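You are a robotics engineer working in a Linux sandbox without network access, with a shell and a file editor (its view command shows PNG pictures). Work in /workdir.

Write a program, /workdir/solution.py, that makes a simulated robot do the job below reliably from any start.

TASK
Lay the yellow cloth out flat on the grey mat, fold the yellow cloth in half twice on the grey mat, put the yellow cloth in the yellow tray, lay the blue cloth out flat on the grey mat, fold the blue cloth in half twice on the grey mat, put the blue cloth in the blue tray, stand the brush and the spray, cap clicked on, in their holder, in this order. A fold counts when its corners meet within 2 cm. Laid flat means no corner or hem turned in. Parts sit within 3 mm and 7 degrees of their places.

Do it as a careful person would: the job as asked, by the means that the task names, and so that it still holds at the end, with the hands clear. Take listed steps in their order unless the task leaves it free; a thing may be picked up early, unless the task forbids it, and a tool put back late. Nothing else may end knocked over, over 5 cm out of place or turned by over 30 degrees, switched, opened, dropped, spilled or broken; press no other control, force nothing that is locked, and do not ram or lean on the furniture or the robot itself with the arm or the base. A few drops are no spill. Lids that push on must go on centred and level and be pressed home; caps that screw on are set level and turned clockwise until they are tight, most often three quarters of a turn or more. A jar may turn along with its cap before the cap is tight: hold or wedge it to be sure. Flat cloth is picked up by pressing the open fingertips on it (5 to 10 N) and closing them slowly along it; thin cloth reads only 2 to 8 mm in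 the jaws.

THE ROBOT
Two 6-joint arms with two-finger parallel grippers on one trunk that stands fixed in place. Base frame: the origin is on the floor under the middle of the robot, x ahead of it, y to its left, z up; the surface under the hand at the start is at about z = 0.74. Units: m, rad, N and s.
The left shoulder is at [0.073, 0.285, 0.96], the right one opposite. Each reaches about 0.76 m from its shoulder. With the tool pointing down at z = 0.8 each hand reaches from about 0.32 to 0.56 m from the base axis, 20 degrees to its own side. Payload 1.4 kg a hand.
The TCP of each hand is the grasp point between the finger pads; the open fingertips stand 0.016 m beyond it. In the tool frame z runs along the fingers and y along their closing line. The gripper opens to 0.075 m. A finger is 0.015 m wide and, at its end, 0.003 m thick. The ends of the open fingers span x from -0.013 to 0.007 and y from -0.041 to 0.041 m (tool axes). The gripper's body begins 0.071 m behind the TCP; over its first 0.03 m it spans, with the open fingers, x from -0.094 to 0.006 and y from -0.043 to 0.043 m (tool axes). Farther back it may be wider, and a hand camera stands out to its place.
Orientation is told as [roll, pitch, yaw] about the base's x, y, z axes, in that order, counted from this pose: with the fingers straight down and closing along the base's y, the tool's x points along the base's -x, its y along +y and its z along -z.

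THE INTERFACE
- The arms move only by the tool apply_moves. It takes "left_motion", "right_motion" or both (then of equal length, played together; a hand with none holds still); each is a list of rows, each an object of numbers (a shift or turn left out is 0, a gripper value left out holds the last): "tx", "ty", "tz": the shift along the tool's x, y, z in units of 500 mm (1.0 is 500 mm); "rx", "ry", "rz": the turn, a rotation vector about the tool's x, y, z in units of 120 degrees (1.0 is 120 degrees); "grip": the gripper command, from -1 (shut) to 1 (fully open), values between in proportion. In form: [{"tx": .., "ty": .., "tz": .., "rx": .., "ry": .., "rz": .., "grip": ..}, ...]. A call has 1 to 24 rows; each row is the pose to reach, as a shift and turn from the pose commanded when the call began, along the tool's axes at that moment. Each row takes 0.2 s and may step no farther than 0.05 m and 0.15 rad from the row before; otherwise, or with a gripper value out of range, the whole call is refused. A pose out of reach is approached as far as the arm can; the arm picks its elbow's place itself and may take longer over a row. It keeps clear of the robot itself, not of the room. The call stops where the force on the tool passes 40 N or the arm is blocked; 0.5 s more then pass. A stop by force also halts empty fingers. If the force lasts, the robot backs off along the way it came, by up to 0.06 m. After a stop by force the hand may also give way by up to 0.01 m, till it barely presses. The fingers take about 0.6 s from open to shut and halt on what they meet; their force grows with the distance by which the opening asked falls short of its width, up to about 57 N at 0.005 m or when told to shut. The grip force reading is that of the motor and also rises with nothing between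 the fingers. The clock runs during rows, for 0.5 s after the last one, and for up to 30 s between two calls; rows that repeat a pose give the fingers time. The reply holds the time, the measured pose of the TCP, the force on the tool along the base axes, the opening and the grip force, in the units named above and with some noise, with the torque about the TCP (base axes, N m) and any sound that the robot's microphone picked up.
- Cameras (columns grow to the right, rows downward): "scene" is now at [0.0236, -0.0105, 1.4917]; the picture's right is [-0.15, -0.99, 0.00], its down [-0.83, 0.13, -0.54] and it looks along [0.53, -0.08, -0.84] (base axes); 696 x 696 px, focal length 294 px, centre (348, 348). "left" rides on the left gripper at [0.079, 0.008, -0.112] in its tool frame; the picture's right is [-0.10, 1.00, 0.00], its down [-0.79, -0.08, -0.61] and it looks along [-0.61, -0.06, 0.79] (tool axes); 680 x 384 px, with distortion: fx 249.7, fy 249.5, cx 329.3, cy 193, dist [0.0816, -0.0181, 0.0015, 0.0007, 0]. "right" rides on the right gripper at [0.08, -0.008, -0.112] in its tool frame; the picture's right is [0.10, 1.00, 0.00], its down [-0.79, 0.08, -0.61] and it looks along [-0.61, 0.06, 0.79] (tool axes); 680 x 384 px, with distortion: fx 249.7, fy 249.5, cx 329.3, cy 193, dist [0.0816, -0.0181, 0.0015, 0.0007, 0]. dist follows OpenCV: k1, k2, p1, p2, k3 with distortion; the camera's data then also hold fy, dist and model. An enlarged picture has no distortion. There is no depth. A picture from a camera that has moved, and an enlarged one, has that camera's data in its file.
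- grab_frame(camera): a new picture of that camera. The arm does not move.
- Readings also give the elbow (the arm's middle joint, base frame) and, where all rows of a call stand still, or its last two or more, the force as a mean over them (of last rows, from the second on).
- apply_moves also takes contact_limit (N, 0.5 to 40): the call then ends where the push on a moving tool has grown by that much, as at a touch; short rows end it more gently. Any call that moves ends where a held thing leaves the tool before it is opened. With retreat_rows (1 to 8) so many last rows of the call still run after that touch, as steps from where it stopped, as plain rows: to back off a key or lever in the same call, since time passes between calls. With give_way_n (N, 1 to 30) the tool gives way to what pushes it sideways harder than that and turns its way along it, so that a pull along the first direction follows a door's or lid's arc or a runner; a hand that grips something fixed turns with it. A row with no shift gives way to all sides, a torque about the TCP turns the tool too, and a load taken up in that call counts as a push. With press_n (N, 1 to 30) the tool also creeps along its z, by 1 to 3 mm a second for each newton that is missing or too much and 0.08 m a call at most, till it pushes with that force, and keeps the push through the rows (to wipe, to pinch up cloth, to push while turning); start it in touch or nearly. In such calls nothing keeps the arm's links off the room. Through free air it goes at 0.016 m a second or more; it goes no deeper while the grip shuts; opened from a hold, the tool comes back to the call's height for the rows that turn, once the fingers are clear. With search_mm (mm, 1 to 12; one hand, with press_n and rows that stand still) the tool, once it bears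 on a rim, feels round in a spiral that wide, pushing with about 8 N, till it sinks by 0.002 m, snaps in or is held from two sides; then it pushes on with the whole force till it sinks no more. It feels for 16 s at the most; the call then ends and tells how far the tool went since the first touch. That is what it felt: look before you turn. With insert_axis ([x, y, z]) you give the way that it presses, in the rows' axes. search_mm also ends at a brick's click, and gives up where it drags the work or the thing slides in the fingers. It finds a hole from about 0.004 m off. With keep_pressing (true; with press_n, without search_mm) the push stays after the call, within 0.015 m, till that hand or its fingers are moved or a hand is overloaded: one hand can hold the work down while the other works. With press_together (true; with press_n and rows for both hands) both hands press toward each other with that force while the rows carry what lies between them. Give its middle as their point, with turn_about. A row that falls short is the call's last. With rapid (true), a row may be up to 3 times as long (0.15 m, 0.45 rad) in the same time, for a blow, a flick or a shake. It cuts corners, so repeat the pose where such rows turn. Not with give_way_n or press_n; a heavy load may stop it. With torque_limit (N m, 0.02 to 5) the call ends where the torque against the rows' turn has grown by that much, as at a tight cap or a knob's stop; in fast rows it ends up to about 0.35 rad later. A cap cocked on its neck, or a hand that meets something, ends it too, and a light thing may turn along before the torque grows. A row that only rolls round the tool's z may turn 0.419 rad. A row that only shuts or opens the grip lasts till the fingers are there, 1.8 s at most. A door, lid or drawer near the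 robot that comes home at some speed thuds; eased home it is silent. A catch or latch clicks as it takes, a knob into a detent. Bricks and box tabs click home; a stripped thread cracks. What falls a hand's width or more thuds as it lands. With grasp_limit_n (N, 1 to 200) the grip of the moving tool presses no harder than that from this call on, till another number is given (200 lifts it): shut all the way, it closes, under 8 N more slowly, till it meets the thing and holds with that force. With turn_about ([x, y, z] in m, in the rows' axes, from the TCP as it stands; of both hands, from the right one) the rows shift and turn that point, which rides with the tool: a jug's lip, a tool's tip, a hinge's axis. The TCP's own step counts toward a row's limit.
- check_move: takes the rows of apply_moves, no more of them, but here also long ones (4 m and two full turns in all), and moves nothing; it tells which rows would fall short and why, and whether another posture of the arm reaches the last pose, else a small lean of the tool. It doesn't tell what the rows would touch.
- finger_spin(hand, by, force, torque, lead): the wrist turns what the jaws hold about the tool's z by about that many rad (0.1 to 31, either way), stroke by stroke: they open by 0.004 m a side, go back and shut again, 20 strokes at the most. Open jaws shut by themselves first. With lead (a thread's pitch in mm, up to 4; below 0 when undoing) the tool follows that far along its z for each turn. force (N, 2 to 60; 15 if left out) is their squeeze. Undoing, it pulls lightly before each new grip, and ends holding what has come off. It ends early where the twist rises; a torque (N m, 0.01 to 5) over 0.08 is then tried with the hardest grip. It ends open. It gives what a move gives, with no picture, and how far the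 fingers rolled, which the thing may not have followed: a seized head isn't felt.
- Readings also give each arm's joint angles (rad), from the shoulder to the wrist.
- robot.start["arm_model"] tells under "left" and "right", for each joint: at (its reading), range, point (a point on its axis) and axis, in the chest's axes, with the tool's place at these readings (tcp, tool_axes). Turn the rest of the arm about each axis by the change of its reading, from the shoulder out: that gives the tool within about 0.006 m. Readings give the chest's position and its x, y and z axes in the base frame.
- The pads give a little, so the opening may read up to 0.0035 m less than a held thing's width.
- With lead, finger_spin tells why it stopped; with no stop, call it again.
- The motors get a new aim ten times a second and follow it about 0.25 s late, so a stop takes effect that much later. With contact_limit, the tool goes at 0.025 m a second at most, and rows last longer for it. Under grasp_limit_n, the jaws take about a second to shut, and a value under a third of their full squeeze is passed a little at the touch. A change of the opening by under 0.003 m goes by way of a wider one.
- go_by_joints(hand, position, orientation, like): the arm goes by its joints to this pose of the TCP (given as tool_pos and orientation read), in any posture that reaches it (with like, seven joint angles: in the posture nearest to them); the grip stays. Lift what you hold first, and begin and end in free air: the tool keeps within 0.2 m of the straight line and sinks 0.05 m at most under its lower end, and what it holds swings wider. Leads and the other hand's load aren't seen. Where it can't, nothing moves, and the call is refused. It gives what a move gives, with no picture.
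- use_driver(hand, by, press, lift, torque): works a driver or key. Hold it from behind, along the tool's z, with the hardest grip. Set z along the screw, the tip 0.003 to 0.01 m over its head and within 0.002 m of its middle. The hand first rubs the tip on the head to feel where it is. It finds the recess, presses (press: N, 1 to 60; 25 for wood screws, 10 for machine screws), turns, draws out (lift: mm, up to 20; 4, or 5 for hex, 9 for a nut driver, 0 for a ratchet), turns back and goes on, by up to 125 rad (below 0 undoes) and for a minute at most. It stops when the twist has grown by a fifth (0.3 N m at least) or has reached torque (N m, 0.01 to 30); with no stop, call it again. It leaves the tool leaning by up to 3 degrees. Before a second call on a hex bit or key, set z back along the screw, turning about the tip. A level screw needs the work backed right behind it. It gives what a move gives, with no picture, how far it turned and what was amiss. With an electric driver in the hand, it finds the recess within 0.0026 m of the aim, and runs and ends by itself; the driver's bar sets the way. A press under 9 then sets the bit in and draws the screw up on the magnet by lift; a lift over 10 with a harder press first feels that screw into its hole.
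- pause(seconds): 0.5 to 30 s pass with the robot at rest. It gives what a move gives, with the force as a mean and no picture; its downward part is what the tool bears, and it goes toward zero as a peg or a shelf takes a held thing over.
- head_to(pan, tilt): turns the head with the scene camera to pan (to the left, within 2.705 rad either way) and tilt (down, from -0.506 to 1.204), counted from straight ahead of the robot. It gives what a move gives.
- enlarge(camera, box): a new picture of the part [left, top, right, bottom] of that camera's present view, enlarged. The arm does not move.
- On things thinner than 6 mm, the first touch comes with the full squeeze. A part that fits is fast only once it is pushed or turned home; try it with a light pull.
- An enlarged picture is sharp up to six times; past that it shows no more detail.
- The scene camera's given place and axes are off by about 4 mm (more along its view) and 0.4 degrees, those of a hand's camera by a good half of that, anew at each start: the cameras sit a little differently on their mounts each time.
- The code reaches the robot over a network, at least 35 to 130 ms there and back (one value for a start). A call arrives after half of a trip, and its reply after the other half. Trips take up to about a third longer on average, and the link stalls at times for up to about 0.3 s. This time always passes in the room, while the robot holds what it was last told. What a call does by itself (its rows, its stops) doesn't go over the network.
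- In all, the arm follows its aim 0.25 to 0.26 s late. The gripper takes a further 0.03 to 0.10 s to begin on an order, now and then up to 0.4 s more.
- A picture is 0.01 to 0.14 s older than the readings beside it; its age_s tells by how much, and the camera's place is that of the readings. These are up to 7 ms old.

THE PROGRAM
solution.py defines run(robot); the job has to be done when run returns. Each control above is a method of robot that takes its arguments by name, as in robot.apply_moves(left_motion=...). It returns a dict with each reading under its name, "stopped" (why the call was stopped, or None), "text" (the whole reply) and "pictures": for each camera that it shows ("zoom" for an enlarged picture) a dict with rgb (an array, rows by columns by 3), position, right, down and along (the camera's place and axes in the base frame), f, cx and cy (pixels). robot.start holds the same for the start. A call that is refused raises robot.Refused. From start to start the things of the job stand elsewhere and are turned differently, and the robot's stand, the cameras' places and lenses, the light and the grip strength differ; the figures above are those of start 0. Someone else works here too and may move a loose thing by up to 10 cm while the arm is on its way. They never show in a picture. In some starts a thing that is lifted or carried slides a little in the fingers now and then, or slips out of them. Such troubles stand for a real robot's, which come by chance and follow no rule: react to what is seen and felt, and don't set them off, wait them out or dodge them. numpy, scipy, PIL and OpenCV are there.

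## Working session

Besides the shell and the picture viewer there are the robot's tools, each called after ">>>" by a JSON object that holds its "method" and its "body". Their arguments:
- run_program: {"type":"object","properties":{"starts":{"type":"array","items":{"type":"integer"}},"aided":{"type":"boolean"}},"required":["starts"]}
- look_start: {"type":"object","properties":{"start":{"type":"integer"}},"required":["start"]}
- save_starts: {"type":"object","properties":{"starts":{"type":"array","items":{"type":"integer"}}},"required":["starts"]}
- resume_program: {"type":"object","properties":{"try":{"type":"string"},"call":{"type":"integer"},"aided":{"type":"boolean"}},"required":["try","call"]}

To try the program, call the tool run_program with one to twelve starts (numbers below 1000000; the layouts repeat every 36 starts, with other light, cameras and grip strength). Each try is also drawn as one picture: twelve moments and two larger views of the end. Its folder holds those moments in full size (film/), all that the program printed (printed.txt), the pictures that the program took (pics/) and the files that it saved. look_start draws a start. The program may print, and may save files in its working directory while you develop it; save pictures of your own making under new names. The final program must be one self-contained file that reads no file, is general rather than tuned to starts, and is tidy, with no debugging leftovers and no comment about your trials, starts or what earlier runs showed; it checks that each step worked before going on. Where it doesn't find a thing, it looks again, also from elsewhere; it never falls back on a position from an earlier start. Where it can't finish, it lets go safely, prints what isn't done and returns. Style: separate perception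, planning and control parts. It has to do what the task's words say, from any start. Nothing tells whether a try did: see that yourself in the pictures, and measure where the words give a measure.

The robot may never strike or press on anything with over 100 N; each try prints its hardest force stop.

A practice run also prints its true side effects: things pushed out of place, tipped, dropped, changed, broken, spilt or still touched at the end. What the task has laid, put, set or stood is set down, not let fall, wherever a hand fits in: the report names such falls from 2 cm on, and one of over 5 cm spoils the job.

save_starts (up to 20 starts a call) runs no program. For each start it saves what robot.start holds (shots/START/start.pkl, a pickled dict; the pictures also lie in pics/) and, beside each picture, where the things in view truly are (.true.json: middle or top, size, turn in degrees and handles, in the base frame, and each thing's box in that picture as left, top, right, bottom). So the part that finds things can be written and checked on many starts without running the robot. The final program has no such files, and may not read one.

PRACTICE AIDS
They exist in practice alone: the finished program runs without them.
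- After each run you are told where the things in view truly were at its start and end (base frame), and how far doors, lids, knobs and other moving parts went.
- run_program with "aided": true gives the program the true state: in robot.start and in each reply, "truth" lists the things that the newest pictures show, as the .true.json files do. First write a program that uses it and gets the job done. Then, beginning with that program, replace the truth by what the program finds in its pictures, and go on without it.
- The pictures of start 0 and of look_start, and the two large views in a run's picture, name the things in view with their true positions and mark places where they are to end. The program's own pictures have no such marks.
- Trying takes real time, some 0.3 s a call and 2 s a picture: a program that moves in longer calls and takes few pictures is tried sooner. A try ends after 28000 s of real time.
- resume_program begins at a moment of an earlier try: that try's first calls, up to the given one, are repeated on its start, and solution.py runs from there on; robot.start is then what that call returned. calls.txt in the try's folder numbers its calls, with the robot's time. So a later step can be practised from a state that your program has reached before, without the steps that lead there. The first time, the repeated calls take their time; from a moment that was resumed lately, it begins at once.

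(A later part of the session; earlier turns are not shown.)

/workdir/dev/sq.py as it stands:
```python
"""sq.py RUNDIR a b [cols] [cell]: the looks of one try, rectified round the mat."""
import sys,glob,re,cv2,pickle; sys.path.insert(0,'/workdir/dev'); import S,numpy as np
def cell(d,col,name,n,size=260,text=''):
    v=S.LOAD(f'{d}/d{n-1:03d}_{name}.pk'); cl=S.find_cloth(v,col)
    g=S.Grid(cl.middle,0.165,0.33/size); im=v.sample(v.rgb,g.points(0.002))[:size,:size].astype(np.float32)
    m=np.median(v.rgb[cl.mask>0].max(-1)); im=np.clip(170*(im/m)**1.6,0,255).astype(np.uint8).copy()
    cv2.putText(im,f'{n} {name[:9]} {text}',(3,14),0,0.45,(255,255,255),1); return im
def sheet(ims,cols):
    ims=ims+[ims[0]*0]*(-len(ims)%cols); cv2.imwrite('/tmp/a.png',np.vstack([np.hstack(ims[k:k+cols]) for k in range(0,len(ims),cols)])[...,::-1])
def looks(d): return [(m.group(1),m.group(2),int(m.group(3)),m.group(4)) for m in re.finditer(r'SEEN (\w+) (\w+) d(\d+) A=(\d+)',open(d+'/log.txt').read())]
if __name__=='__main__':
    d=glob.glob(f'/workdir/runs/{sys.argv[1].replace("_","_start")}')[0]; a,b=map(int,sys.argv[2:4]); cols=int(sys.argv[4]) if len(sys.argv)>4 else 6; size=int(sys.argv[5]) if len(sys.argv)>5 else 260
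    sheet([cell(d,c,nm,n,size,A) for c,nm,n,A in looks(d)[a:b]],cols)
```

View /tmp/a1.png

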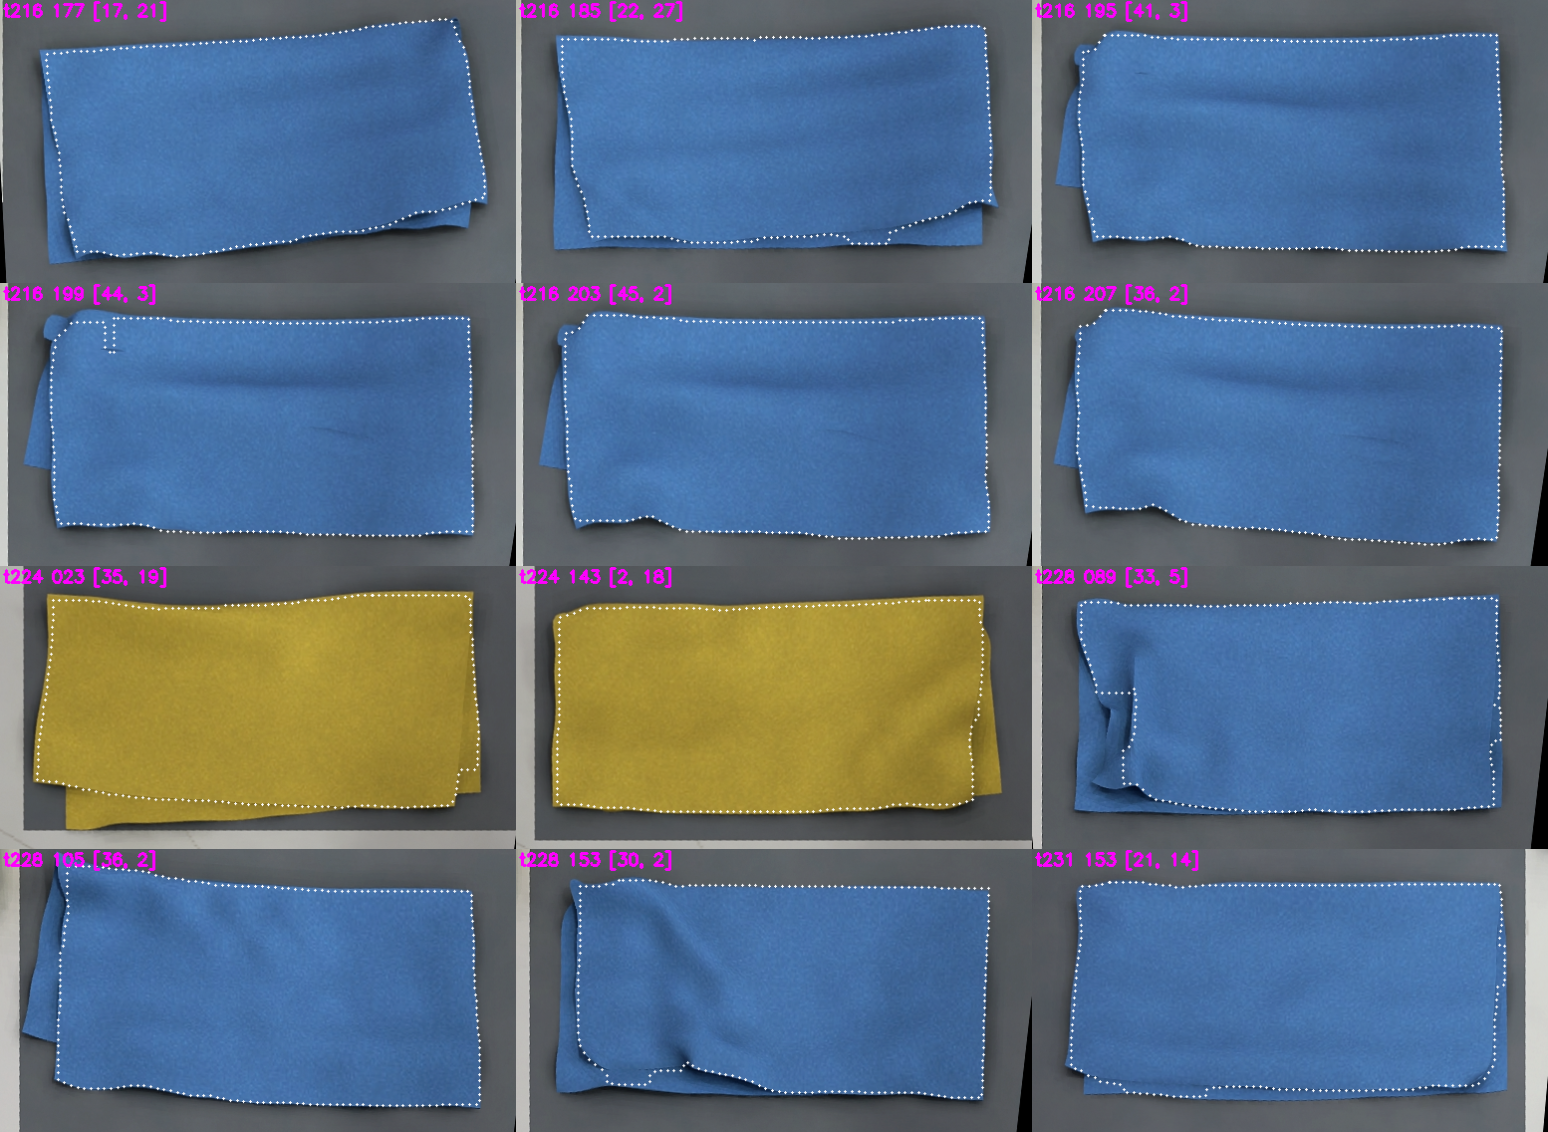

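View /tmp/a2.png

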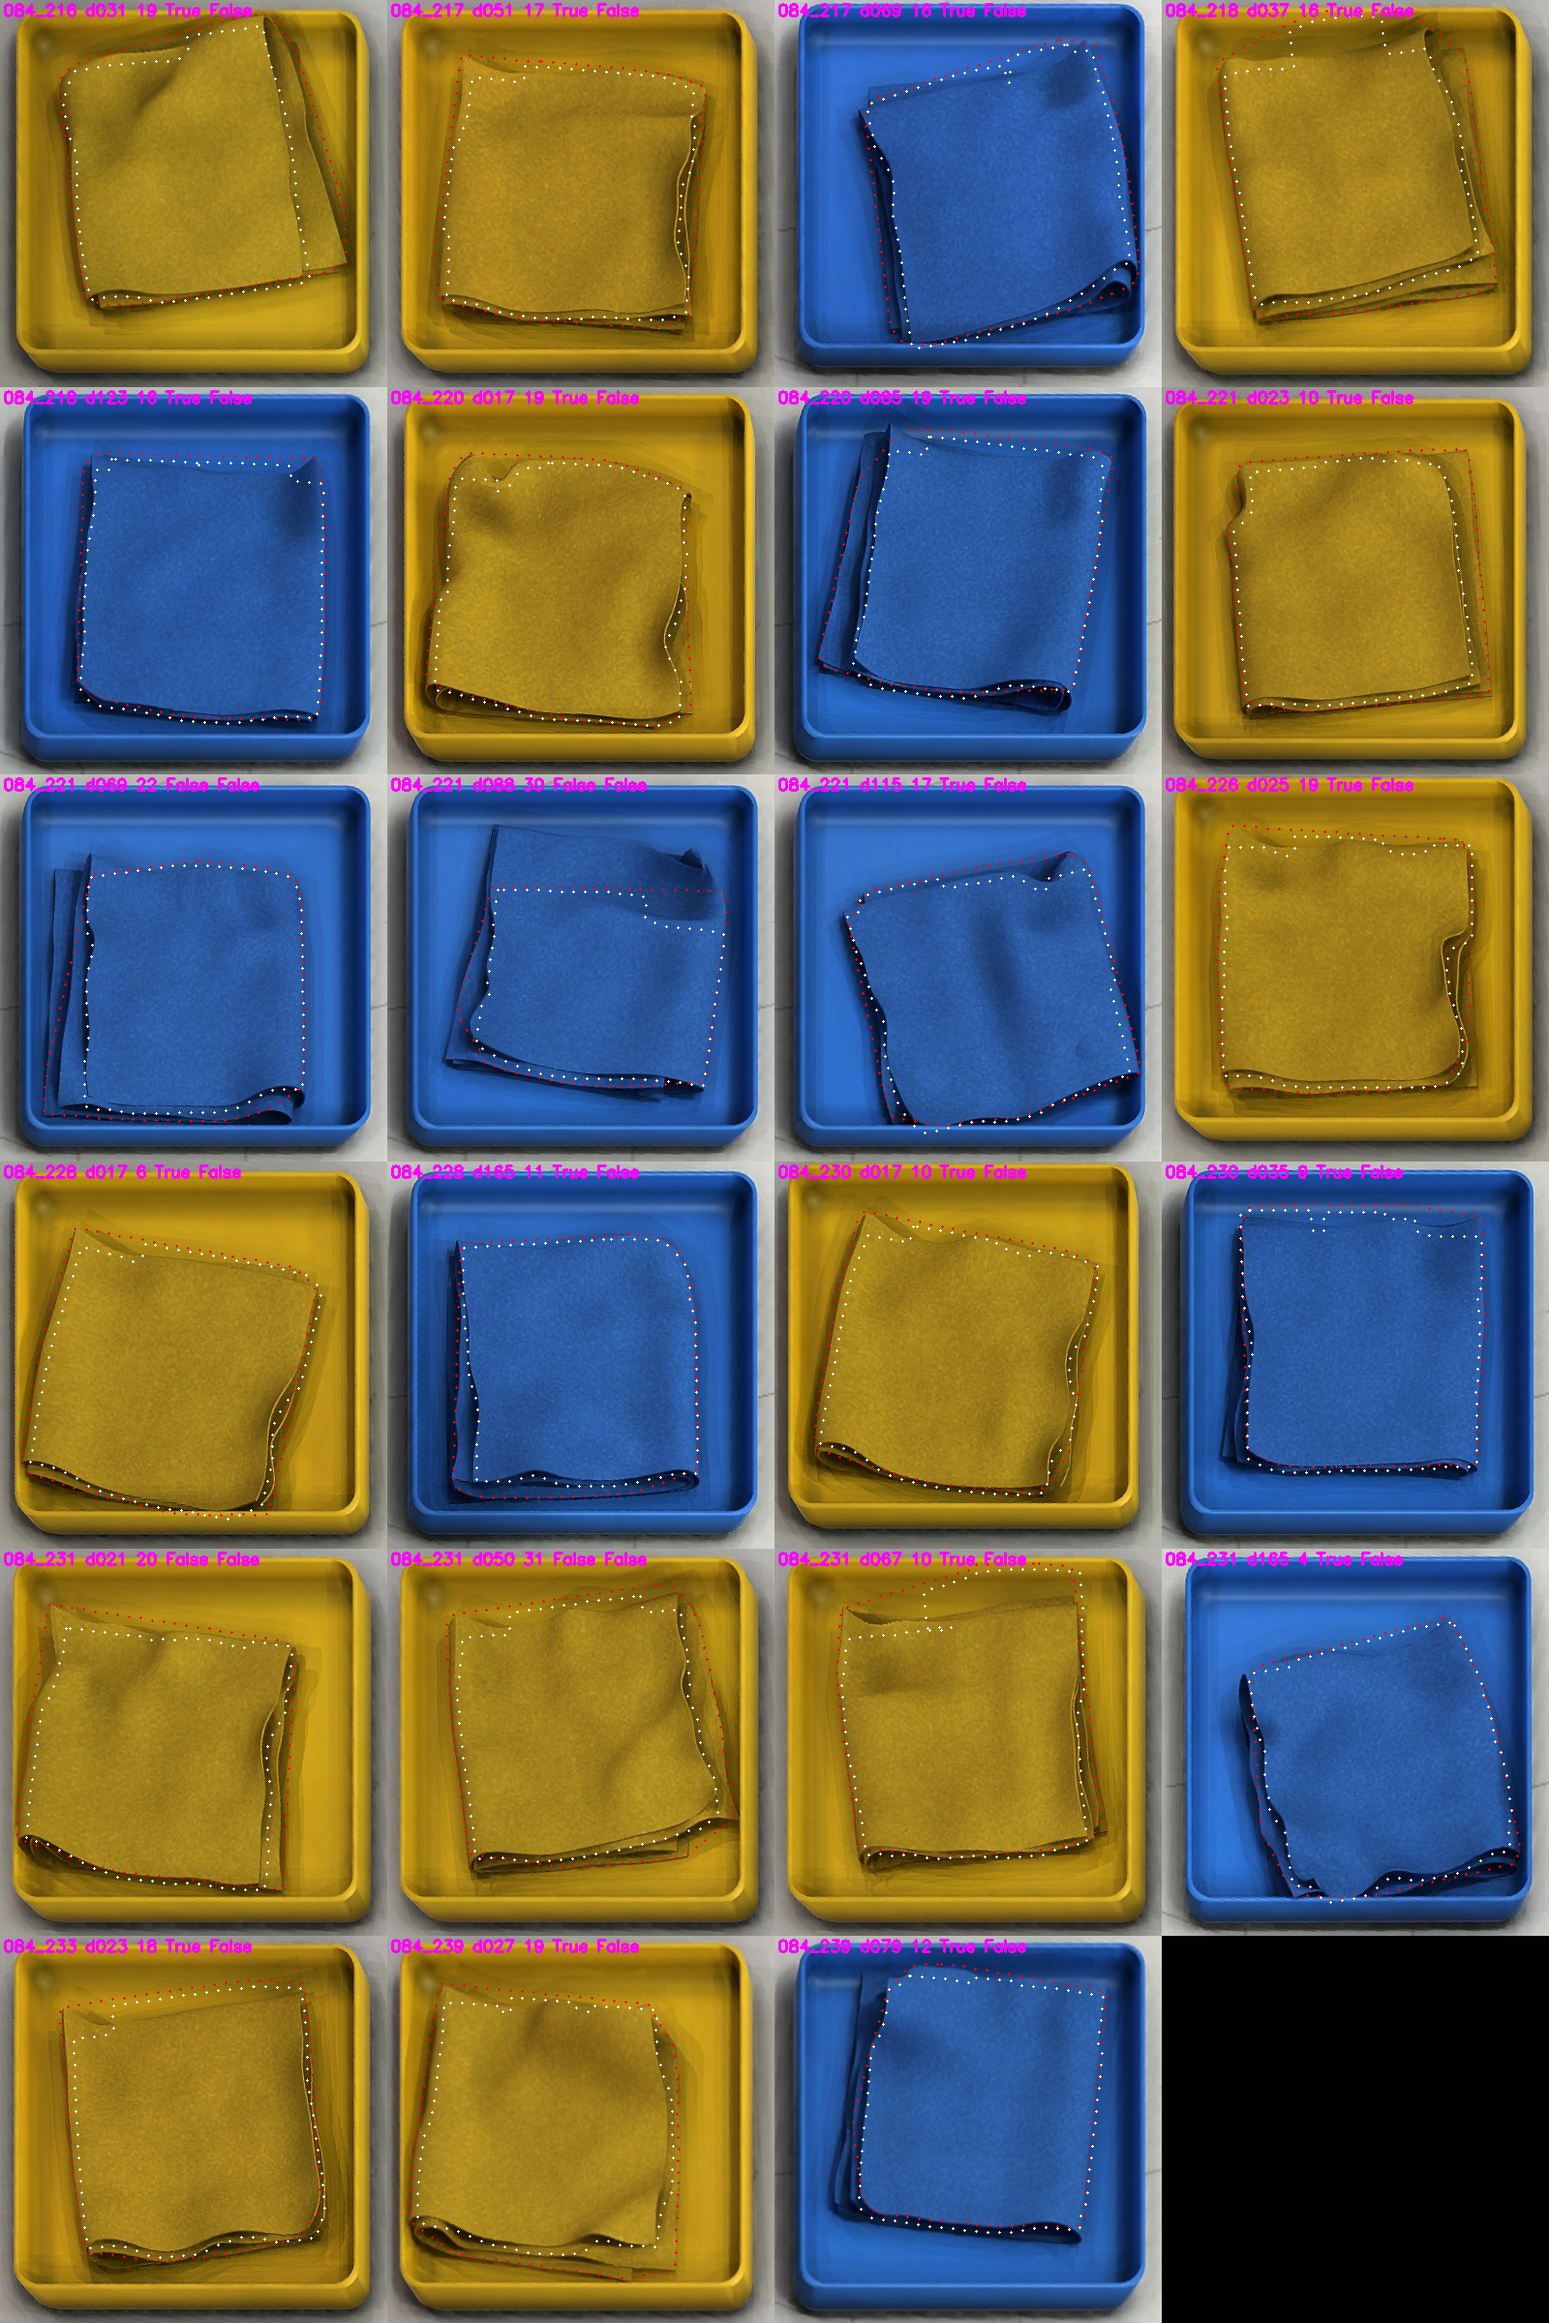

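```bash
cd /workdir && for s in 226 231 216 221 233; do echo == $s; grep -n -A8 "SEEN blue heap" runs/084_start$s/log.txt | cut -c1-210; done; sed -n 200,228p runs/084_start226/calls.txt | cut -c1-200; ls runs/084_start226/pics | sed -n 1,400p | awk -F_ '$1>=200 && $1<=230'; cat src/70_clothhands.py
```

```text
== 226
86:SEEN blue heap d029 A=177 len [91, 115, 181, 192] cgap [12, 6, 3, 23] hgap 20 tips [0.0, 0.0, 0.0, 0.0] over 215 [#206 t=279.8 real=299]
87-STATE 0
88- drag unhook right [ 0.446 -0.163] [0.427 0.236 0.76 ] 7
89- landed 4.0 r [ 0.446 -0.163] z=0.4 tilt=-0.4 w=31.4 g=0 F=[1. 0. 6.] t=286.8 #210 miss [[-0.3, -0.1]]
90- closed r [ 0.446 -0.166] z=0.1 tilt=-1.4 w=0.0 g=44 F=[-1. -1.  6.] t=289.4 #211
91- landed 7.0 r [ 0.446 -0.163] z=0.2 tilt=0.0 w=36.9 g=0 F=[5. 2. 7.] t=295.3 #216 miss [[-0.1, 0.3]]
92- closed r [ 0.447 -0.167] z=-0.2 tilt=-0.8 w=1.5 g=56 F=[-2. -1.  9.] t=297.9 #217
93- carried r [0.433 0.238] z=28.7 tilt=24.5 w=1.5 g=57 F=[-2. -5.  4.] t=304.1 #219
94- TRAY blue [0.068 0.01 ] 13.0
== 231
240:SEEN blue heap d071 A=177 len [91, 115, 181, 193] cgap [13, 6, 2, 25] hgap 20 tips [0.0, 0.0, 0.0, 0.0] over 215 [#549 t=808.1 real=989]
241-STATE 0
242- drag unhook right [ 0.484 -0.159] [0.466 0.241 0.76 ] 7
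243- landed 4.0 r [ 0.487 -0.159] z=1.7 tilt=-0.2 w=31.8 g=0 F=[0. 0. 5.] t=817.3 #555 miss [[3.4, 0.0]]
244- closed r [ 0.487 -0.161] z=1.7 tilt=-0.4 w=0.0 g=28 F=[-3. -1.  4.] t=819.9 #556
245- landed 7.0 r [ 0.48 -0.16] z=0.8 tilt=-0.1 w=37.1 g=0 F=[-6. -2.  9.] t=826.0 #561 miss [[-3.3, -0.3]]
246- closed r [ 0.481 -0.16 ] z=0.8 tilt=-0.4 w=1.9 g=8 F=[-3. -0.  8.] t=828.7 #562
247- squeezed r [ 0.481 -0.16 ] z=0.8 tilt=-0.4 w=1.9 g=8 F=[-3. -1.  8.] t=829.5 #563
248- carried r [0.468 0.241] z=20.9 tilt=25.7 w=1.7 g=7 F=[3. 4. 0.] t=836.2 #565
== 216
98:SEEN blue heap d035 A=180 len [92, 122, 181, 192] cgap [11, 7, 4, 23] hgap 19 tips [0.0, 0.0, 0.0, 0.0] over 217 [#261 t=330.4 real=359]
99-STATE 0
100- drag unhook right [ 0.441 -0.305] [0.422 0.092 0.76 ] 7
101- landed 4.0 r [ 0.442 -0.304] z=2.6 tilt=0.1 w=31.8 g=0 F=[-2. -0.  2.] t=338.4 #267 miss [[0.8, 0.4]]
102- closed r [ 0.443 -0.305] z=2.4 tilt=0.0 w=1.8 g=49 F=[1. 0. 1.] t=341.0 #268
103- carried r [0.418 0.087] z=17.6 tilt=11.9 w=1.2 g=46 F=[-5. -4.  0.] t=347.1 #270
104-SEEN blue drag d037 A=252 len [141, 164, 136, 234] cgap [22, 7, 5, 19] hgap 24 tips [0.0, 0.5, 0.0, 0.0] over -30 [#277 t=353.4 real=382]
105-STATE 0
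106- skim [[0.448, 0.068], [0.382, -0.072]] 0.167 -1.0 1.0 8
== 221
87:SEEN blue heap d027 A=182 len [93, 122, 181, 192] cgap [11, 8, 4, 22] hgap 19 tips [0.0, 0.0, 0.0, 0.0] over 217 [#210 t=281.9 real=322]
88-STATE 0
89- drag unhook right [ 0.394 -0.314] [0.376 0.086 0.76 ] 7
90- landed 4.0 r [ 0.393 -0.314] z=1.7 tilt=-0.2 w=31.6 g=0 F=[-2. -1.  7.] t=288.8 #214 miss [[-1.0, -0.1]]
91- closed r [ 0.393 -0.314] z=1.7 tilt=-0.4 w=1.5 g=53 F=[0. 0. 7.] t=291.4 #215
92- carried r [0.376 0.086] z=21.8 tilt=4.3 w=1.5 g=53 F=[-7. -7.  1.] t=297.9 #217
93-SEEN blue drag d029 A=226 len [115, 204, 127, 176] cgap [2, 4, 18, 15] hgap 18 tips [0.1, 0.5, 0.0, 0.0] over -60 [#223 t=303.5 real=348]
94-STATE 0
95- skim [[0.38, -0.074], [0.42, 0.062]] 0.154 1.0 1.0 8
== 233
80:SEEN blue heap d027 A=178 len [89, 118, 182, 193] cgap [10, 6, 2, 24] hgap 20 tips [0.0, 0.0, 0.0, 0.0] over 215 [#194 t=269.0 real=291]
81-STATE 0
82- drag unhook right [ 0.491 -0.211] [0.472 0.19  0.76 ] 7
83- landed 4.0 r [ 0.491 -0.211] z=0.5 tilt=0.1 w=31.8 g=0 F=[-5. -0.  7.] t=276.2 #198 miss [[0.5, -0.2]]
84- closed r [ 0.492 -0.213] z=0.8 tilt=-0.9 w=0.0 g=21 F=[ 0. -0.  6.] t=278.8 #199
85- landed 7.0 r [ 0.493 -0.212] z=0.4 tilt=-0.1 w=36.9 g=0 F=[6. 1. 8.] t=284.8 #204 miss [[2.6, -1.0]]
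86- closed r [ 0.493 -0.214] z=0.3 tilt=-1.0 w=7.8 g=24 F=[1. 0. 8.] t=287.4 #205
87- squeezed r [ 0.493 -0.214] z=0.3 tilt=-1.0 w=7.8 g=24 F=[1. 0. 8.] t=288.2 #206
88- carried r [0.473 0.187] z=18.2 tilt=22.4 w=1.8 g=54 F=[-7. -8.  3.] t=294.7 #208
200 279.8 s apply_moves
201 279.9 s grab_frame
202 280.0 s enlarge
203 280.1 s enlarge
204 280.4 s enlarge
205 281.1 s enlarge
206 281.3 s enlarge
207 284.4 s apply_moves
208 284.5 s enlarge
209 285.6 s apply_moves
210 286.8 s apply_moves
211 289.4 s apply_moves
212 291.8 s apply_moves
213 292.6 s apply_moves
214 293.4 s apply_moves
215 294.1 s apply_moves
216 295.3 s apply_moves
217 297.9 s apply_moves
218 303.3 s apply_moves
219 304.1 s apply_moves
220 305.1 s apply_moves
221 306.1 s apply_moves
222 307.3 s apply_moves
223 311.7 s apply_moves
224 311.8 s grab_frame
225 311.9 s enlarge
226 312.1 s enlarge
227 314.9 s apply_moves
228 315.0 s enlarge


# ----------------------------------------------------------------------------
# Control: pinching, carrying and smoothing cloth
# ----------------------------------------------------------------------------

class ClothHands(Hands):
    """Carries out the plans for a cloth. Each ends with the hands parked, and tells whether the cloth was handled."""

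    EMPTY = 0.0005  # the most that jaws read which have shut on nothing
    JAMMED = 0.0073  # the least that jaws read which have shut on the edge of one layer and missed the other
    SMOOTHING, PINCHING, GATHERING = 4.0, 7.0, 10.0  # how hard the fingertips press
    SHUT, OPEN = np.linspace(1, 0, 10)[1:], np.linspace(0, 1, 9)[1:]
    SWEEP, TOP = 0.014, 0.02
    SQUEEZE = 50.0

    def __init__(self, motion, cameras, room, colour, undisturbed):
        super().__init__(motion, cameras, room)
        self.colour, self.undisturbed = colour, undisturbed

    def reach(self, pinches, share=1.0):
        """Whether the hands have got above these pinches, so far open, with the cloth still lying as it was seen."""
        return self.approach({hand: pinch.pose(0.04, share * pinch.opening) for hand, pinch in pinches.items()},
                             {hand: share * pinch.opening for hand, pinch in pinches.items()}) and self.undisturbed()

    def land(self, poses, force):
        above = {hand: pose.moved(0.008 * UP) for hand, pose in poses.items()}
        self.motion.move(by_hand([above]), speed=0.15)
        self.motion.settle(above, reach=0.002, turn=0.008, tries=2)
        leads = self.motion.press(poses, force)
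        DBG(' landed', force, STATE(self.motion, poses), 'miss', [((self.motion.pose(h).tip - p.tip)[:2] * 1e3).round(1).tolist() for h, p in poses.items()])
        return leads

    def pressed_pose(self, hand, pose, lead):
        return self.motion.arms[hand].reading_for(pose).led(lead)

    def stroke(self, pinches, leads, floor, shares):
        """Take the pressed jaws through these shares of their opening. The hand trembles, so that the rows keep their pace."""
        step, rows = shares[1] - shares[0], {hand: [] for hand in pinches}
        for (hand, pinch), (k, share) in itertools.product(pinches.items(), enumerate(shares)):
            pose = self.pressed_pose(hand, pinch.pose(floor, pinch.opening * np.clip(share + step / 2, 0, 1)), leads[hand])
            shift = 0.001 * (k % 2) * along(pinch.yaw) - np.sign(step) * min(0.007, 0.0035 * (k + 1)) * pinch.drift
            rows[hand].append((pose.moved(np.r_[shift, 0.0]), pinch.opening * share))
        self.motion.play(rows, persist=True, grasp_limit_n=FREE_GRIP)

    def holds(self, hand):
        return self.motion.width(hand) > self.EMPTY

    def squeeze(self, hands):
        """Tighten jaws that have halted on a loose pleat."""
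        loose = [hand for hand in hands if self.motion.squeeze(hand) < 0.7 * self.SQUEEZE and self.holds(hand)]
        if loose:
            self.motion.grip(dict.fromkeys(loose, 0.0), grasp_limit_n=self.SQUEEZE)
            DBG(' squeezed', STATE(self.motion, hands))

    def pinch(self, pinches, floor=0.001):
        """Whether each hand has got hold of the cloth. One that has not smooths it out again, and tries harder and wider."""
        missed, leads, (first, *_) = pinches, {}, pinches.values()
        force = self.GATHERING if first.anchor else self.SMOOTHING if first.opening == SKIM_OPENING else self.PINCHING
        for more, least in ((0.0, 0.037), (3.0, NARROW_OPENING), (8.0, NARROW_OPENING)):
            leads.update(self.land({hand: pinch.pose(floor) for hand, pinch in missed.items()}, force + more))
            SNAP(self, missed, 'landed')
            self.stroke(missed, leads, floor, self.SHUT)
            DBG(' closed', STATE(self.motion, missed))
            self.squeeze(missed)
            SNAP(self, missed, 'closed')
            missed = {hand: replace(pinch, opening=max(pinch.opening, least)) for hand, pinch in missed.items()
                      if not self.holds(hand) or pinch.anchor and not more and self.motion.width(hand) > self.JAMMED}
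            if not missed:
                return True
            self.stroke(missed if more < 8.0 else pinches, leads, floor, self.OPEN)
        return False

    def carry(self, way, speed):
        self.motion.move(by_hand(way), speed=speed, persist=True)
        DBG(' carried', STATE(self.motion, way[0]))

    def gap(self):
        return norm(self.motion.pose("left").tip - self.motion.pose("right").tip)

    def let_go(self, poses, opening):
        self.motion.settle(poses, reach=0.004, turn=0.05, tries=1)
        SNAP(self, poses, 'down')
        self.motion.grip(dict.fromkeys(poses, opening))

    def spread(self, pinches, onward):
        """Set the held hem down, sweeping back so that it points outward, and open the jaws along the table."""
        motion, ahead, back = self.motion, np.r_[onward, 0.0], self.SWEEP + 0.009
        down = {hand: pinch.pose(0.001, 0.0).moved(-back * ahead) for hand, pinch in pinches.items()}
        top = {hand: pose.moved(self.TOP * UP + self.SWEEP * ahead) for hand, pose in down.items()}
        self.carry([{hand: pose.moved(0.006 * UP) for hand, pose in top.items()}], 0.12)
        motion.settle(top, reach=0.003, turn=0.015, tries=2)
        SNAP(self, pinches, 'top')
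        low = {hand: pose.moved(0.004 * UP) for hand, pose in down.items()}
        motion.move({hand: [pose.moved(-0.006 * ahead)] for hand, pose in low.items()}, speed=0.05, persist=True,
                    leads={hand: Pose(motion.lead(hand).p * UP, motion.lead(hand).R) for hand in pinches})
        motion.settle(low, reach=0.005, turn=0.012, tries=1)
        leads = {hand: Pose(lead.p + ahead * (0.005 - lead.p @ ahead), lead.R)
                 for hand, lead in motion.press(down, self.SMOOTHING).items()}
        DBG(' pressed', STATE(motion, pinches))
        SNAP(self, pinches, 'pressed')
        rows = {hand: [(self.pressed_pose(hand, pinch.pose(0.001, pinch.opening * np.clip((k - 1) / 8, 0, 1)), leads[hand])
                        .moved(-back * ahead * max(0.0, 1 - (k + 1) / 4)), pinch.opening * np.clip((k - 2) / 8, 0, 1))
                       for k in range(11)] for hand, pinch in pinches.items()}
        if motion.play(rows, persist=True):
            motion.move(by_hand([top]), speed=0.05, openings=dict.fromkeys(pinches, 0.025), persist=True)
        DBG(' spread', STATE(motion, pinches), [round(1e3 * (p.pose(0.001).tip - motion.pose(h).tip) @ ahead) for h, p in pinches.items()])
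        SNAP(self, pinches, 'spread')

    def taut_gap(self, plan):
        """Take the hands apart till the cloth holds them back. Returns the gap between them."""
        gap = plan.grasp.gap
        while gap < min(plan.grasp.widest, self.gap()) and all(map(self.holds, HANDS)):
            way = plain_way_down(self.room, plan, gap + 3 * TAUT)
            if not way:
                break
            self.carry(way[:1], 0.15)
            gap += 2 * TAUT
        return min(gap + 0.004, self.gap() - 0.002)

    def hang(self, plan):
        held = self.reach(plan.pinches) and self.pinch(plan.pinches)
        if held:
            self.carry(plan.way, 0.18)
            gaps = np.linspace(self.taut_gap(plan), plan.grasp.gap, 3)
            DBG(' gap', gaps.round(3))
            AIR(self)
            way, pinches = next(filter(None, (plan_laying(self.room, plan, gap) for gap in gaps)))
            self.carry(way, 0.16)
            if pinches:
                self.spread(pinches, plan.onward)
            else:
                self.let_go(way[-1], 0.025)
        self.withdraw(plan.pinches)
        return held

    def wipe(self, pinches, floor=0.001):
        """Set the shut fingertips on the cloth and open them along it."""
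        reached = self.reach(pinches, 0.0)
        if reached:
            leads = self.land({hand: pinch.pose(floor, 0.0) for hand, pinch in pinches.items()}, self.SMOOTHING)
            SNAP(self, pinches, 'unwiped')
            self.stroke(pinches, leads, floor, self.OPEN)
            DBG(' wiped', STATE(self.motion, pinches), [p.place.round(3) for p in pinches.values()])
            SNAP(self, pinches, 'wiped')
        self.withdraw(pinches)
        return reached

    def withdraw(self, hands):
        """Park the hands, and see that the cloth has not caught on a fingertip."""
        for _ in range(12):
            self.park(hands, 0.05)
            caught = [hand for hand in hands if hangs_from(self.cameras.whole(hand), self.colour, self.motion.pose(hand).tip)]
            if not caught:
                return
            DBG(' SNAGGED', caught)
            self.strip(caught[0])
            hands = HANDS
        raise Failed(f"the {self.colour} cloth is caught on a finger")

    def strip(self, hand):
        """Pin the cloth that hangs from this hand with the other, and work the finger loose."""
        plans, (other,) = self.room.plan(plan_unsnag, hand), set(HANDS) - {hand}
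        if not plans:
            return
        plan, tugs = plans
        self.carry(plan.way, 0.15)
        if self.approach({other: plan.pinches[other].pose(0.05)}, {other: 0.02}):
            self.land({other: plan.pinches[other].pose(0.001)}, 2 * self.PINCHING)
        for pose in tugs:
            for opening in (0.0, 0.03):
                self.motion.grip({hand: opening}, grasp_limit_n=FREE_GRIP)
            self.carry([{hand: pose}], 0.1)
            SNAP(self, [hand], 'unsnag')

    def drag(self, plan, speed=0.15, floor=0.001):
        held = self.reach(plan.pinches) and self.pinch(plan.pinches, floor)
        if held:
            self.carry(plan.way, speed)
            self.let_go(plan.way[-1], 0.025)
        self.withdraw(plan.pinches)
        return held

    def fold(self, plan, floor=0.001):
        held = self.reach(plan.pinches) and self.pinch(plan.pinches, floor)
        if held:
            *down, clear, beyond = plan.way
            self.carry(down, 0.11)
            self.let_go(down[-1], 0.018)
            self.carry([clear], 0.06)
            self.motion.settle(clear, reach=0.003, turn=0.05, tries=1)
            self.carry([beyond], 0.06)
            SNAP(self, plan.pinches, 'free')
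        self.withdraw(plan.pinches)
        return held

    def push(self, poses, shifts):
        """Press the fingertips on the cloth at these poses, take them on by these shifts, and lift them."""
        motion, rows, count = self.motion, {}, 4 + int(max(map(norm, shifts.values())) / 0.008)
        self.land(poses, self.SMOOTHING)
        SNAP(self, poses, 'unpushed')
        for hand, pose in poses.items():
            arm, shift, start = motion.arms[hand], np.r_[shifts[hand], 0.0], motion.command[hand]
            end = arm.overcoming(arm.reading_for(pose), arm.reading_for(pose.moved(shift)))
            end = end.led(arm.give(pose, self.SMOOTHING * (0.8 * unit(shift) - 1.5 * UP))) if shift.any() else start
            rows[hand] = [(start.towards(end, min(1.0, (k + 1) / count)), motion.opening[hand]) for k in range(count + 1)]
        motion.play(rows, persist=True)
        DBG(' slid', STATE(motion, poses), [((motion.pose(h).tip - p.tip)[:2] * 1e3).round().tolist() for h, p in poses.items()], [(d * 1e3).round().tolist() for d in shifts.values()])
        SNAP(self, poses, 'pushed')
        motion.move({hand: [motion.pose(hand).moved(0.012 * UP)] for hand in poses}, speed=0.1, persist=True)

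    def slide(self, plan):
        reached = self.reach(plan.pinches)
        if reached:
            self.push({hand: pinch.pose(0.001) for hand, pinch in plan.pinches.items()}, plan.shifts)
        self.withdraw(plan.pinches)
        return reached
```

```bash
cd /workdir && grep -h -A8 "SEEN blue heap" runs/07*/log.txt runs/06*/log.txt 2>/dev/null | grep -c unhook; python3 - <<'E'
import glob,re
for f in sorted(glob.glob('/workdir/runs/0[678]*/log.txt')):
    T=open(f).read().split('\n')
    for i,l in enumerate(T):
        if l.startswith(' drag unhook') and any('heap' in x for x in T[i-3:i]):
            j=next((k for k in range(i,len(T)) if T[k].startswith('SEEN')),None)
            if j is None: continue
            seg=T[i:j]
            print(f.split('/')[-2],[ (x.split()[0][:4],re.search(r'w=(\S+)',x)[1]) for x in seg if x.startswith((' closed',' carried'))],[x for x in seg if 'TRAY' in x],re.search(r'A=\d+',T[j]) and re.search(r'A=\d+',T[j])[0])
E
ls runs/084_start226/ | head -50; ls runs/084_start226/film
```

```text
25
060_start9 [('clos', '1.6'), ('carr', '1.5')] [] A=231
061_start75 [('clos', '1.4'), ('carr', '1.3')] [] A=225
061_start77 [('clos', '1.5'), ('carr', '1.5')] [] A=246
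061_start79 [('clos', '1.6'), ('carr', '1.5')] [] A=201
061_start82 [('clos', '0.0'), ('clos', '0.0'), ('clos', '1.5'), ('carr', '1.5')] [] A=239
061_start85 [('clos', '1.9'), ('carr', '1.9')] [] A=165
061_start87 [('clos', '1.8'), ('carr', '1.8')] [] A=195
061_start97 [('clos', '1.7'), ('carr', '1.6')] [] A=208
068_start108 [('clos', '1.6'), ('carr', '1.6')] [] A=260
068_start111 [('clos', '3.4'), ('carr', '1.9')] [] A=238
068_start113 [('clos', '2.0'), ('carr', '2.0')] [] A=284
068_start117 [('clos', '0.1'), ('clos', '1.6'), ('carr', '1.6')] [] A=225
071_start126 [('clos', '1.6'), ('carr', '1.6')] [] A=169
071_start127 [('clos', '2.0'), ('carr', '2.0')] [] A=253
071_start128 [('clos', '1.8'), ('carr', '1.8')] [] A=250
074_start133 [('clos', '1.7'), ('carr', '1.7')] [] A=252
074_start138 [('clos', '0.0'), ('clos', '0.1'), ('clos', '1.2'), ('carr', '1.2')] [' TRAY blue [ 0.149 -0.269] 0.0'] A=153
074_start149 [('clos', '1.8'), ('carr', '1.8')] [] A=184
074_start154 [('clos', '0.0'), ('clos', '1.8'), ('carr', '1.7')] [] A=217
074_start157 [('clos', '1.1'), ('carr', '1.1')] [] A=227
074_start159 [('clos', '1.9'), ('carr', '1.9')] [] A=176
077_start162 [('clos', '1.9'), ('carr', '1.9')] [] A=204
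077_start163 [('clos', '1.6'), ('carr', '1.6')] [] A=228
077_start164 [('clos', '1.8'), ('carr', '1.8')] [] A=230
077_start185 [('clos', '1.5'), ('carr', '1.5')] [] A=225
084_start216 [('clos', '1.8'), ('carr', '1.2')] [] A=252
084_start221 [('clos', '1.5'), ('carr', '1.5')] [] A=226
084_start226 [('clos', '0.0'), ('clos', '1.5'), ('carr', '1.5')] [' TRAY blue [0.068 0.01 ] 13.0'] A=88
084_start231 [('clos', '0.0'), ('clos', '1.9'), ('carr', '1.7')] [] A=232
084_start233 [('clos', '0.0'), ('clos', '7.8'), ('carr', '1.8')] [] A=204
cal.pk
calls.txt
d001_items.pk
d002_heap.pk
d003_heap.jpg
d004_drag.pk
d005_drag.jpg
d006_drag.pk
d007_drag.jpg
d008_hang.pk
d009_hang.jpg
d010_stretch.pk
d011_stretch.jpg
d012_stretch.pk
d013_stretch.jpg
d014_hang.pk
d015_hang.jpg
d016_stretch.pk
d017_stretch.jpg
d018_fold1.pk
d019_fold1.jpg
d020_over.pk
d021_over.jpg
d022_fold2.pk
d023_fold2.jpg
d024_empty.pk
d025_stowed.pk
d026_stowed.jpg
d027_items.pk
d028_heap.pk
d029_heap.jpg
d030_drag.pk
d031_drag.jpg
d032_drag.pk
d033_drag.jpg
d034_drag.pk
d035_drag.jpg
d036_drag.pk
d037_drag.jpg
d038_hang.pk
d039_hang.jpg
d040_skim.pk
d041_skim.jpg
d042_drag.pk
d043_drag.jpg
d044_skim.pk
d045_skim.jpg
d046_skim.pk
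d047_skim.jpg
d048_hang.pk
00_0s.png
01_46s.png
02_130s.png
03_207s.png
04_399s.png
05_613s.png
06_847s.png
07_1047s.png
08_1431s.png
09_1761s.png
10_2282s.png
11_2489s.png
```

```bash
cd /workdir && (python3 dev/sq.py 084_233 46 94 8 235 &  python3 dev/q12.py 084,077; wait); grep -A9 " fold1" runs/084_start216/log.txt | tail -22 | cut -c1-250
```

```text
held endgap lat crease | short across (open) short across (spine) gap z0 z2 tilt w
077 lb 163 0.1   31   18   -3  141   26   13   11   -4   29   14   22   39   22
077 lb 163 0.2   30   19   -3  102  -94   65   29  -44  126   13   21   39   72
077 lb 164 0.2   32   18    3  139   13   -1    3   -9   14   14   22   39   26
077 lb 165 0.1   33   18   -5  147   18    1    3  -11   18   14   21   39   24
077 lb 166 0.4   32   18   -2  137   -4   -5  -28   -2   20   14   23   39   18
077 lb 167 0.6   27   18   -4  130   43   -6    5   -5   44   13   19   39   17
077 lb 171 0.1   32   18   -3  146    7   -2    5  -13   16   16   22   39   28
077 lb 175 0.1   35   18    0  140   10    3    4   -2   11   15   22   39   42
077 lb 175 0.1   32   18   -1  146    4    0    3    1    8   15   22   39   27
077 lb 185 0.2   29   19   -5  142   11    1   13   -7   11   13   22   39   40
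077 lb 185 0.2   33   18   -6  140   -6  -11    3   -2   27   13   22   39   28
077 lb 194 0.6   31   18    1  139   18    7   -8   -2   19   15   21   39   25
077 ly 160 0.6   41   18    6  133   -1   -7    2   -4   27   13   20   39   22
077 ly 162 0.6   39   13   -5  141    5   -5  -14   -9   11   13   23   24   25
077 ly 162 0.7   37   17   -1  142   -1   -2    1   -4   11   10   20   25   37
077 ly 163 0.7   37   19   -1  157  -14   -2  -32   -4   21   15   21   32   30
077 ry 164 0.6   29   18   -3  144   13   -2    3   -4   13   12   20   39   24
077 ry 166 0.5   29   18   -5  138    0    8    3   -4   14   11   20   39   24
077 ry 184 0.3   23   16   -4  145   14  -12    0  -17   37   14   21   39   19
077 ry 184 0.3   33   20    2  142   17    3    3   -3   17   19   22   40   26
077 ry 194 0.2   31   18   -5  134   18   15    5   -3   23   13   22   39   23
084 lb 216 0.4   31   19   -5  152   -4    9    8    3   28   12   20   38   25
084 lb 216 0.4   29   21   -7  138   24   -3  -34  -14   25   13   20   39   24
084 lb 216 0.4   30   20   -7  145   19    1    8   -7   19   11   19   38   20
084 lb 216 0.4   32   17   -5  146    8   10  -36   -4   13    9   18   39   24
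084 lb 217 0.1   31   21   -3  146    6   -4    2   -1   14   14   22   38   28
084 lb 218 0.1   30   17   -5  149   -1   -1    6   -1    5   16   24   39   52
084 lb 220 0.7   30   20   -7  142   30    5   14   -2   31   13   18   32   23
084 lb 220 0.7   28   21   -7  142   16   -5    6   -4   17   12   20   32   42
084 lb 221 0.2   30   22    1  138   21   -2    7  -18   21   14   22   39   24
084 lb 221 0.2   31   21   -3  143   10    6    4   -1   12   15   22   39   44
084 lb 221 0.2   33   20   -4  150   16   21    4    2   27   16   22   39   23
084 lb 221 0.2   30   20   -5  131   16    2   -2   -7   17   14   22   39   20
084 lb 228 0.2   31   19   -1  133   10   -5    1   -2   21   14   22   39   21
084 lb 228 0.2   31   22    0  136   10   -4   -9   -3   25   16   22   39   23
084 lb 228 0.2   31   20   -2  139   21    6   10   -3   25   15   23   39   21
084 lb 228 0.2   32   22   -5  148   19    0    5   -4   21   16   22   39   23
084 lb 230 0.7   31   22   -3  142   19    8    1   -2   21   11   19   32   39
084 lb 231 0.1   33   20    0  139    1   -5    6   -4   18   14   21   38   23
084 lb 231 0.1   32   20   -1  132   -5   -5  -20   -4   18   12   20   39   23
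084 lb 231 0.1   32   20   -3  140    2    1   -9   -2    3   15   23   38   24
084 lb 233 0.1   31   19    1  148   31  -12   11  -20   36   14   23   39   27
084 lb 239 0.4   31   23   -5  144   13    2   20   -5   14   12   19   39   30
084 ly 217 0.4   40   21   -6  135    3    8    1   -3    9   14   19   39   27
084 ly 217 0.5   38   19    2  139   19   10    7   -6   21   15   19   39   20
084 ly 218 0.6   38   21    4  136    3    8    3   -1    9   11   16   39   49
084 ly 224 0.5   38   23   -1  156   46   -3   80  -21   46    8   17   25   21
084 ly 224 0.5   36   21   -3  137  -13    2  -22   -4   22    9   17   25   26
084 ly 224 0.6   36   22    1  133   22    6   17   -5   23    7   19   32   18
084 ly 224 0.7   35   20    7  138  -26   -1  -13   -9   27   11   20   32   16
084 ly 226 0.6   39   21   -4  143    7    7   -7  -11   10   15   18   39   24
084 ly 228 0.7   38   18   -5  142    5    1   -8   -8    5   14   23   32   32
084 ly 231 0.5   37   21   -4  141   -7   -1   -5   -7    8   16   22   39   30
084 ly 231 0.5   38   21    3  141   -9   12    1   -4   36   17   19   39   28
084 ly 231 0.5   38   21   -4  142    9   -4    0   -7   15   14   21   39   24
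084 ly 233 0.5   39   21   -2  136    7   -1   -4   -4    7   14   21   39   26
084 ry 216 0.5   31   19   -5  141   15    1    3   -3   18   10   20   39   23
084 ry 220 0.3   34   22   -3  134    1   -2    6    2    4   13   20   39   22
084 ry 221 0.3   29   22   -2  141    9    5   12  -11   10   12   22   39   41
084 ry 230 0.3   30   20   -5  140   10   -2   -6   -3   11   12   22   39   28
084 ry 239 0.5   30   22   -4  127  -11   50    0   -4   51   13   20   39   17
 carried l [0.638 0.099] z=217.3 tilt=33.8 w=1.9 g=57 F=[ 3. -2.  1.] | r [ 0.637 -0.099] z=223.1 tilt=-33.9 w=1.5 g=57 F=[-2.  2.  1.] t=2379.4 #1743
 gap [0.196 0.203 0.209]
 carried l [0.434 0.098] z=49.6 tilt=-1.0 w=1.9 g=57 F=[ 7. -4. -1.] | r [ 0.435 -0.096] z=55.6 tilt=0.2 w=1.5 g=57 F=[6. 3. 0.] t=2382.3 #1744
 carried l [0.369 0.098] z=21.1 tilt=-0.8 w=1.9 g=57 F=[ 5. -4. -2.] | r [ 0.371 -0.097] z=24.5 tilt=0.0 w=1.5 g=57 F=[ 8.  3. -3.] t=2383.5 #1745
--
 fold1 0.0 {'left': ([0.426, 0.121], 0.2), 'right': ([0.438, -0.104], 0.2)}
 landed 7.0 l [0.426 0.121] z=0.9 tilt=0.1 w=42.8 g=0 F=[ 4. -2.  7.] | r [ 0.438 -0.104] z=2.0 tilt=-0.0 w=41.9 g=0 F=[1. 0. 7.] t=2405.7 #1763 miss [[-0.6, -0.2], [-0.0, 0.1]]
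 closed l [0.425 0.121] z=0.8 tilt=-0.0 w=2.2 g=9 F=[-2.  1.  6.] | r [ 0.438 -0.105] z=1.9 tilt=-0.0 w=2.5 g=14 F=[2. 1. 6.] t=2408.7 #1764
 squeezed l [0.425 0.121] z=0.8 tilt=-0.0 w=1.6 g=57 F=[ 0. -0.  7.] | r [ 0.438 -0.105] z=1.9 tilt=-0.0 w=1.8 g=56 F=[2. 1. 7.] t=2409.9 #1765
 carried l [0.473 0.146] z=5.7 tilt=-0.3 w=1.6 g=57 F=[-6.  0.  2.] | r [ 0.473 -0.084] z=10.2 tilt=-0.4 w=1.8 g=57 F=[-6. -1.  2.] t=2417.9 #1767
 carried l [0.474 0.147] z=8.8 tilt=-0.5 w=17.9 g=0 F=[-9.  2.  1.] | r [ 0.476 -0.087] z=10.2 tilt=0.0 w=18.0 g=0 F=[-11.  -4.   2.] t=2420.1 #1769
 carried l [0.5   0.149] z=9.0 tilt=-0.8 w=17.9 g=0 F=[-9.  2.  2.] | r [ 0.501 -0.086] z=13.1 tilt=0.0 w=18.0 g=0 F=[-8. -4.  1.] t=2421.8 #1771
SEEN blue fold1 d207 A=327 len [135, 254, 120, 273] cgap [7, 1, 10, 22] hgap 16 tips [0.9, 1.0, 0.0, 0.0] over -9 [#1777 t=2426.0 real=3151]
STATE 0
FAILED time
look {'brush': [0.4954, -0.5015, 0.0], 'spray': [0.3715, -0.5378, 0.0], 'cap': [0.3241, -0.3131, 0.0]} [#1778 t=2426.0 real=3152]
  sight brush expected [0.4954, -0.5015, 0.0] seen ([-0.0, -3.3, 0.0], [0.4954, -0.5048, 0.0], 0.9)
  sight brush expected [0.4954, -0.5048, 0.0] seen ([-0.3, 0.2, 0.0], [0.4951, -0.5046, 0.0], 0.9)
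 took brush [ 9.4  0.4 42.1] [-0.202 -0.001 -0.979] r [ 0.496 -0.508] z=24.6 tilt=-0.1 w=20.5 g=57 F=[2. 0. 1.] t=2435.5 #1787
 carried r [ 0.476 -0.433] z=57.0 tilt=-0.6 w=20.5 g=57 F=[-3.  1. -2.] t=2437.4 #1788
  held brush expected [0.4728, -0.4299, 0.0306] seen ([1.0, -0.8, 0.0], [0.4738, -0.4307, 0.0306], 0.92)
  holder (array([ 1.2, -2.1]), np.float64(0.1))
```

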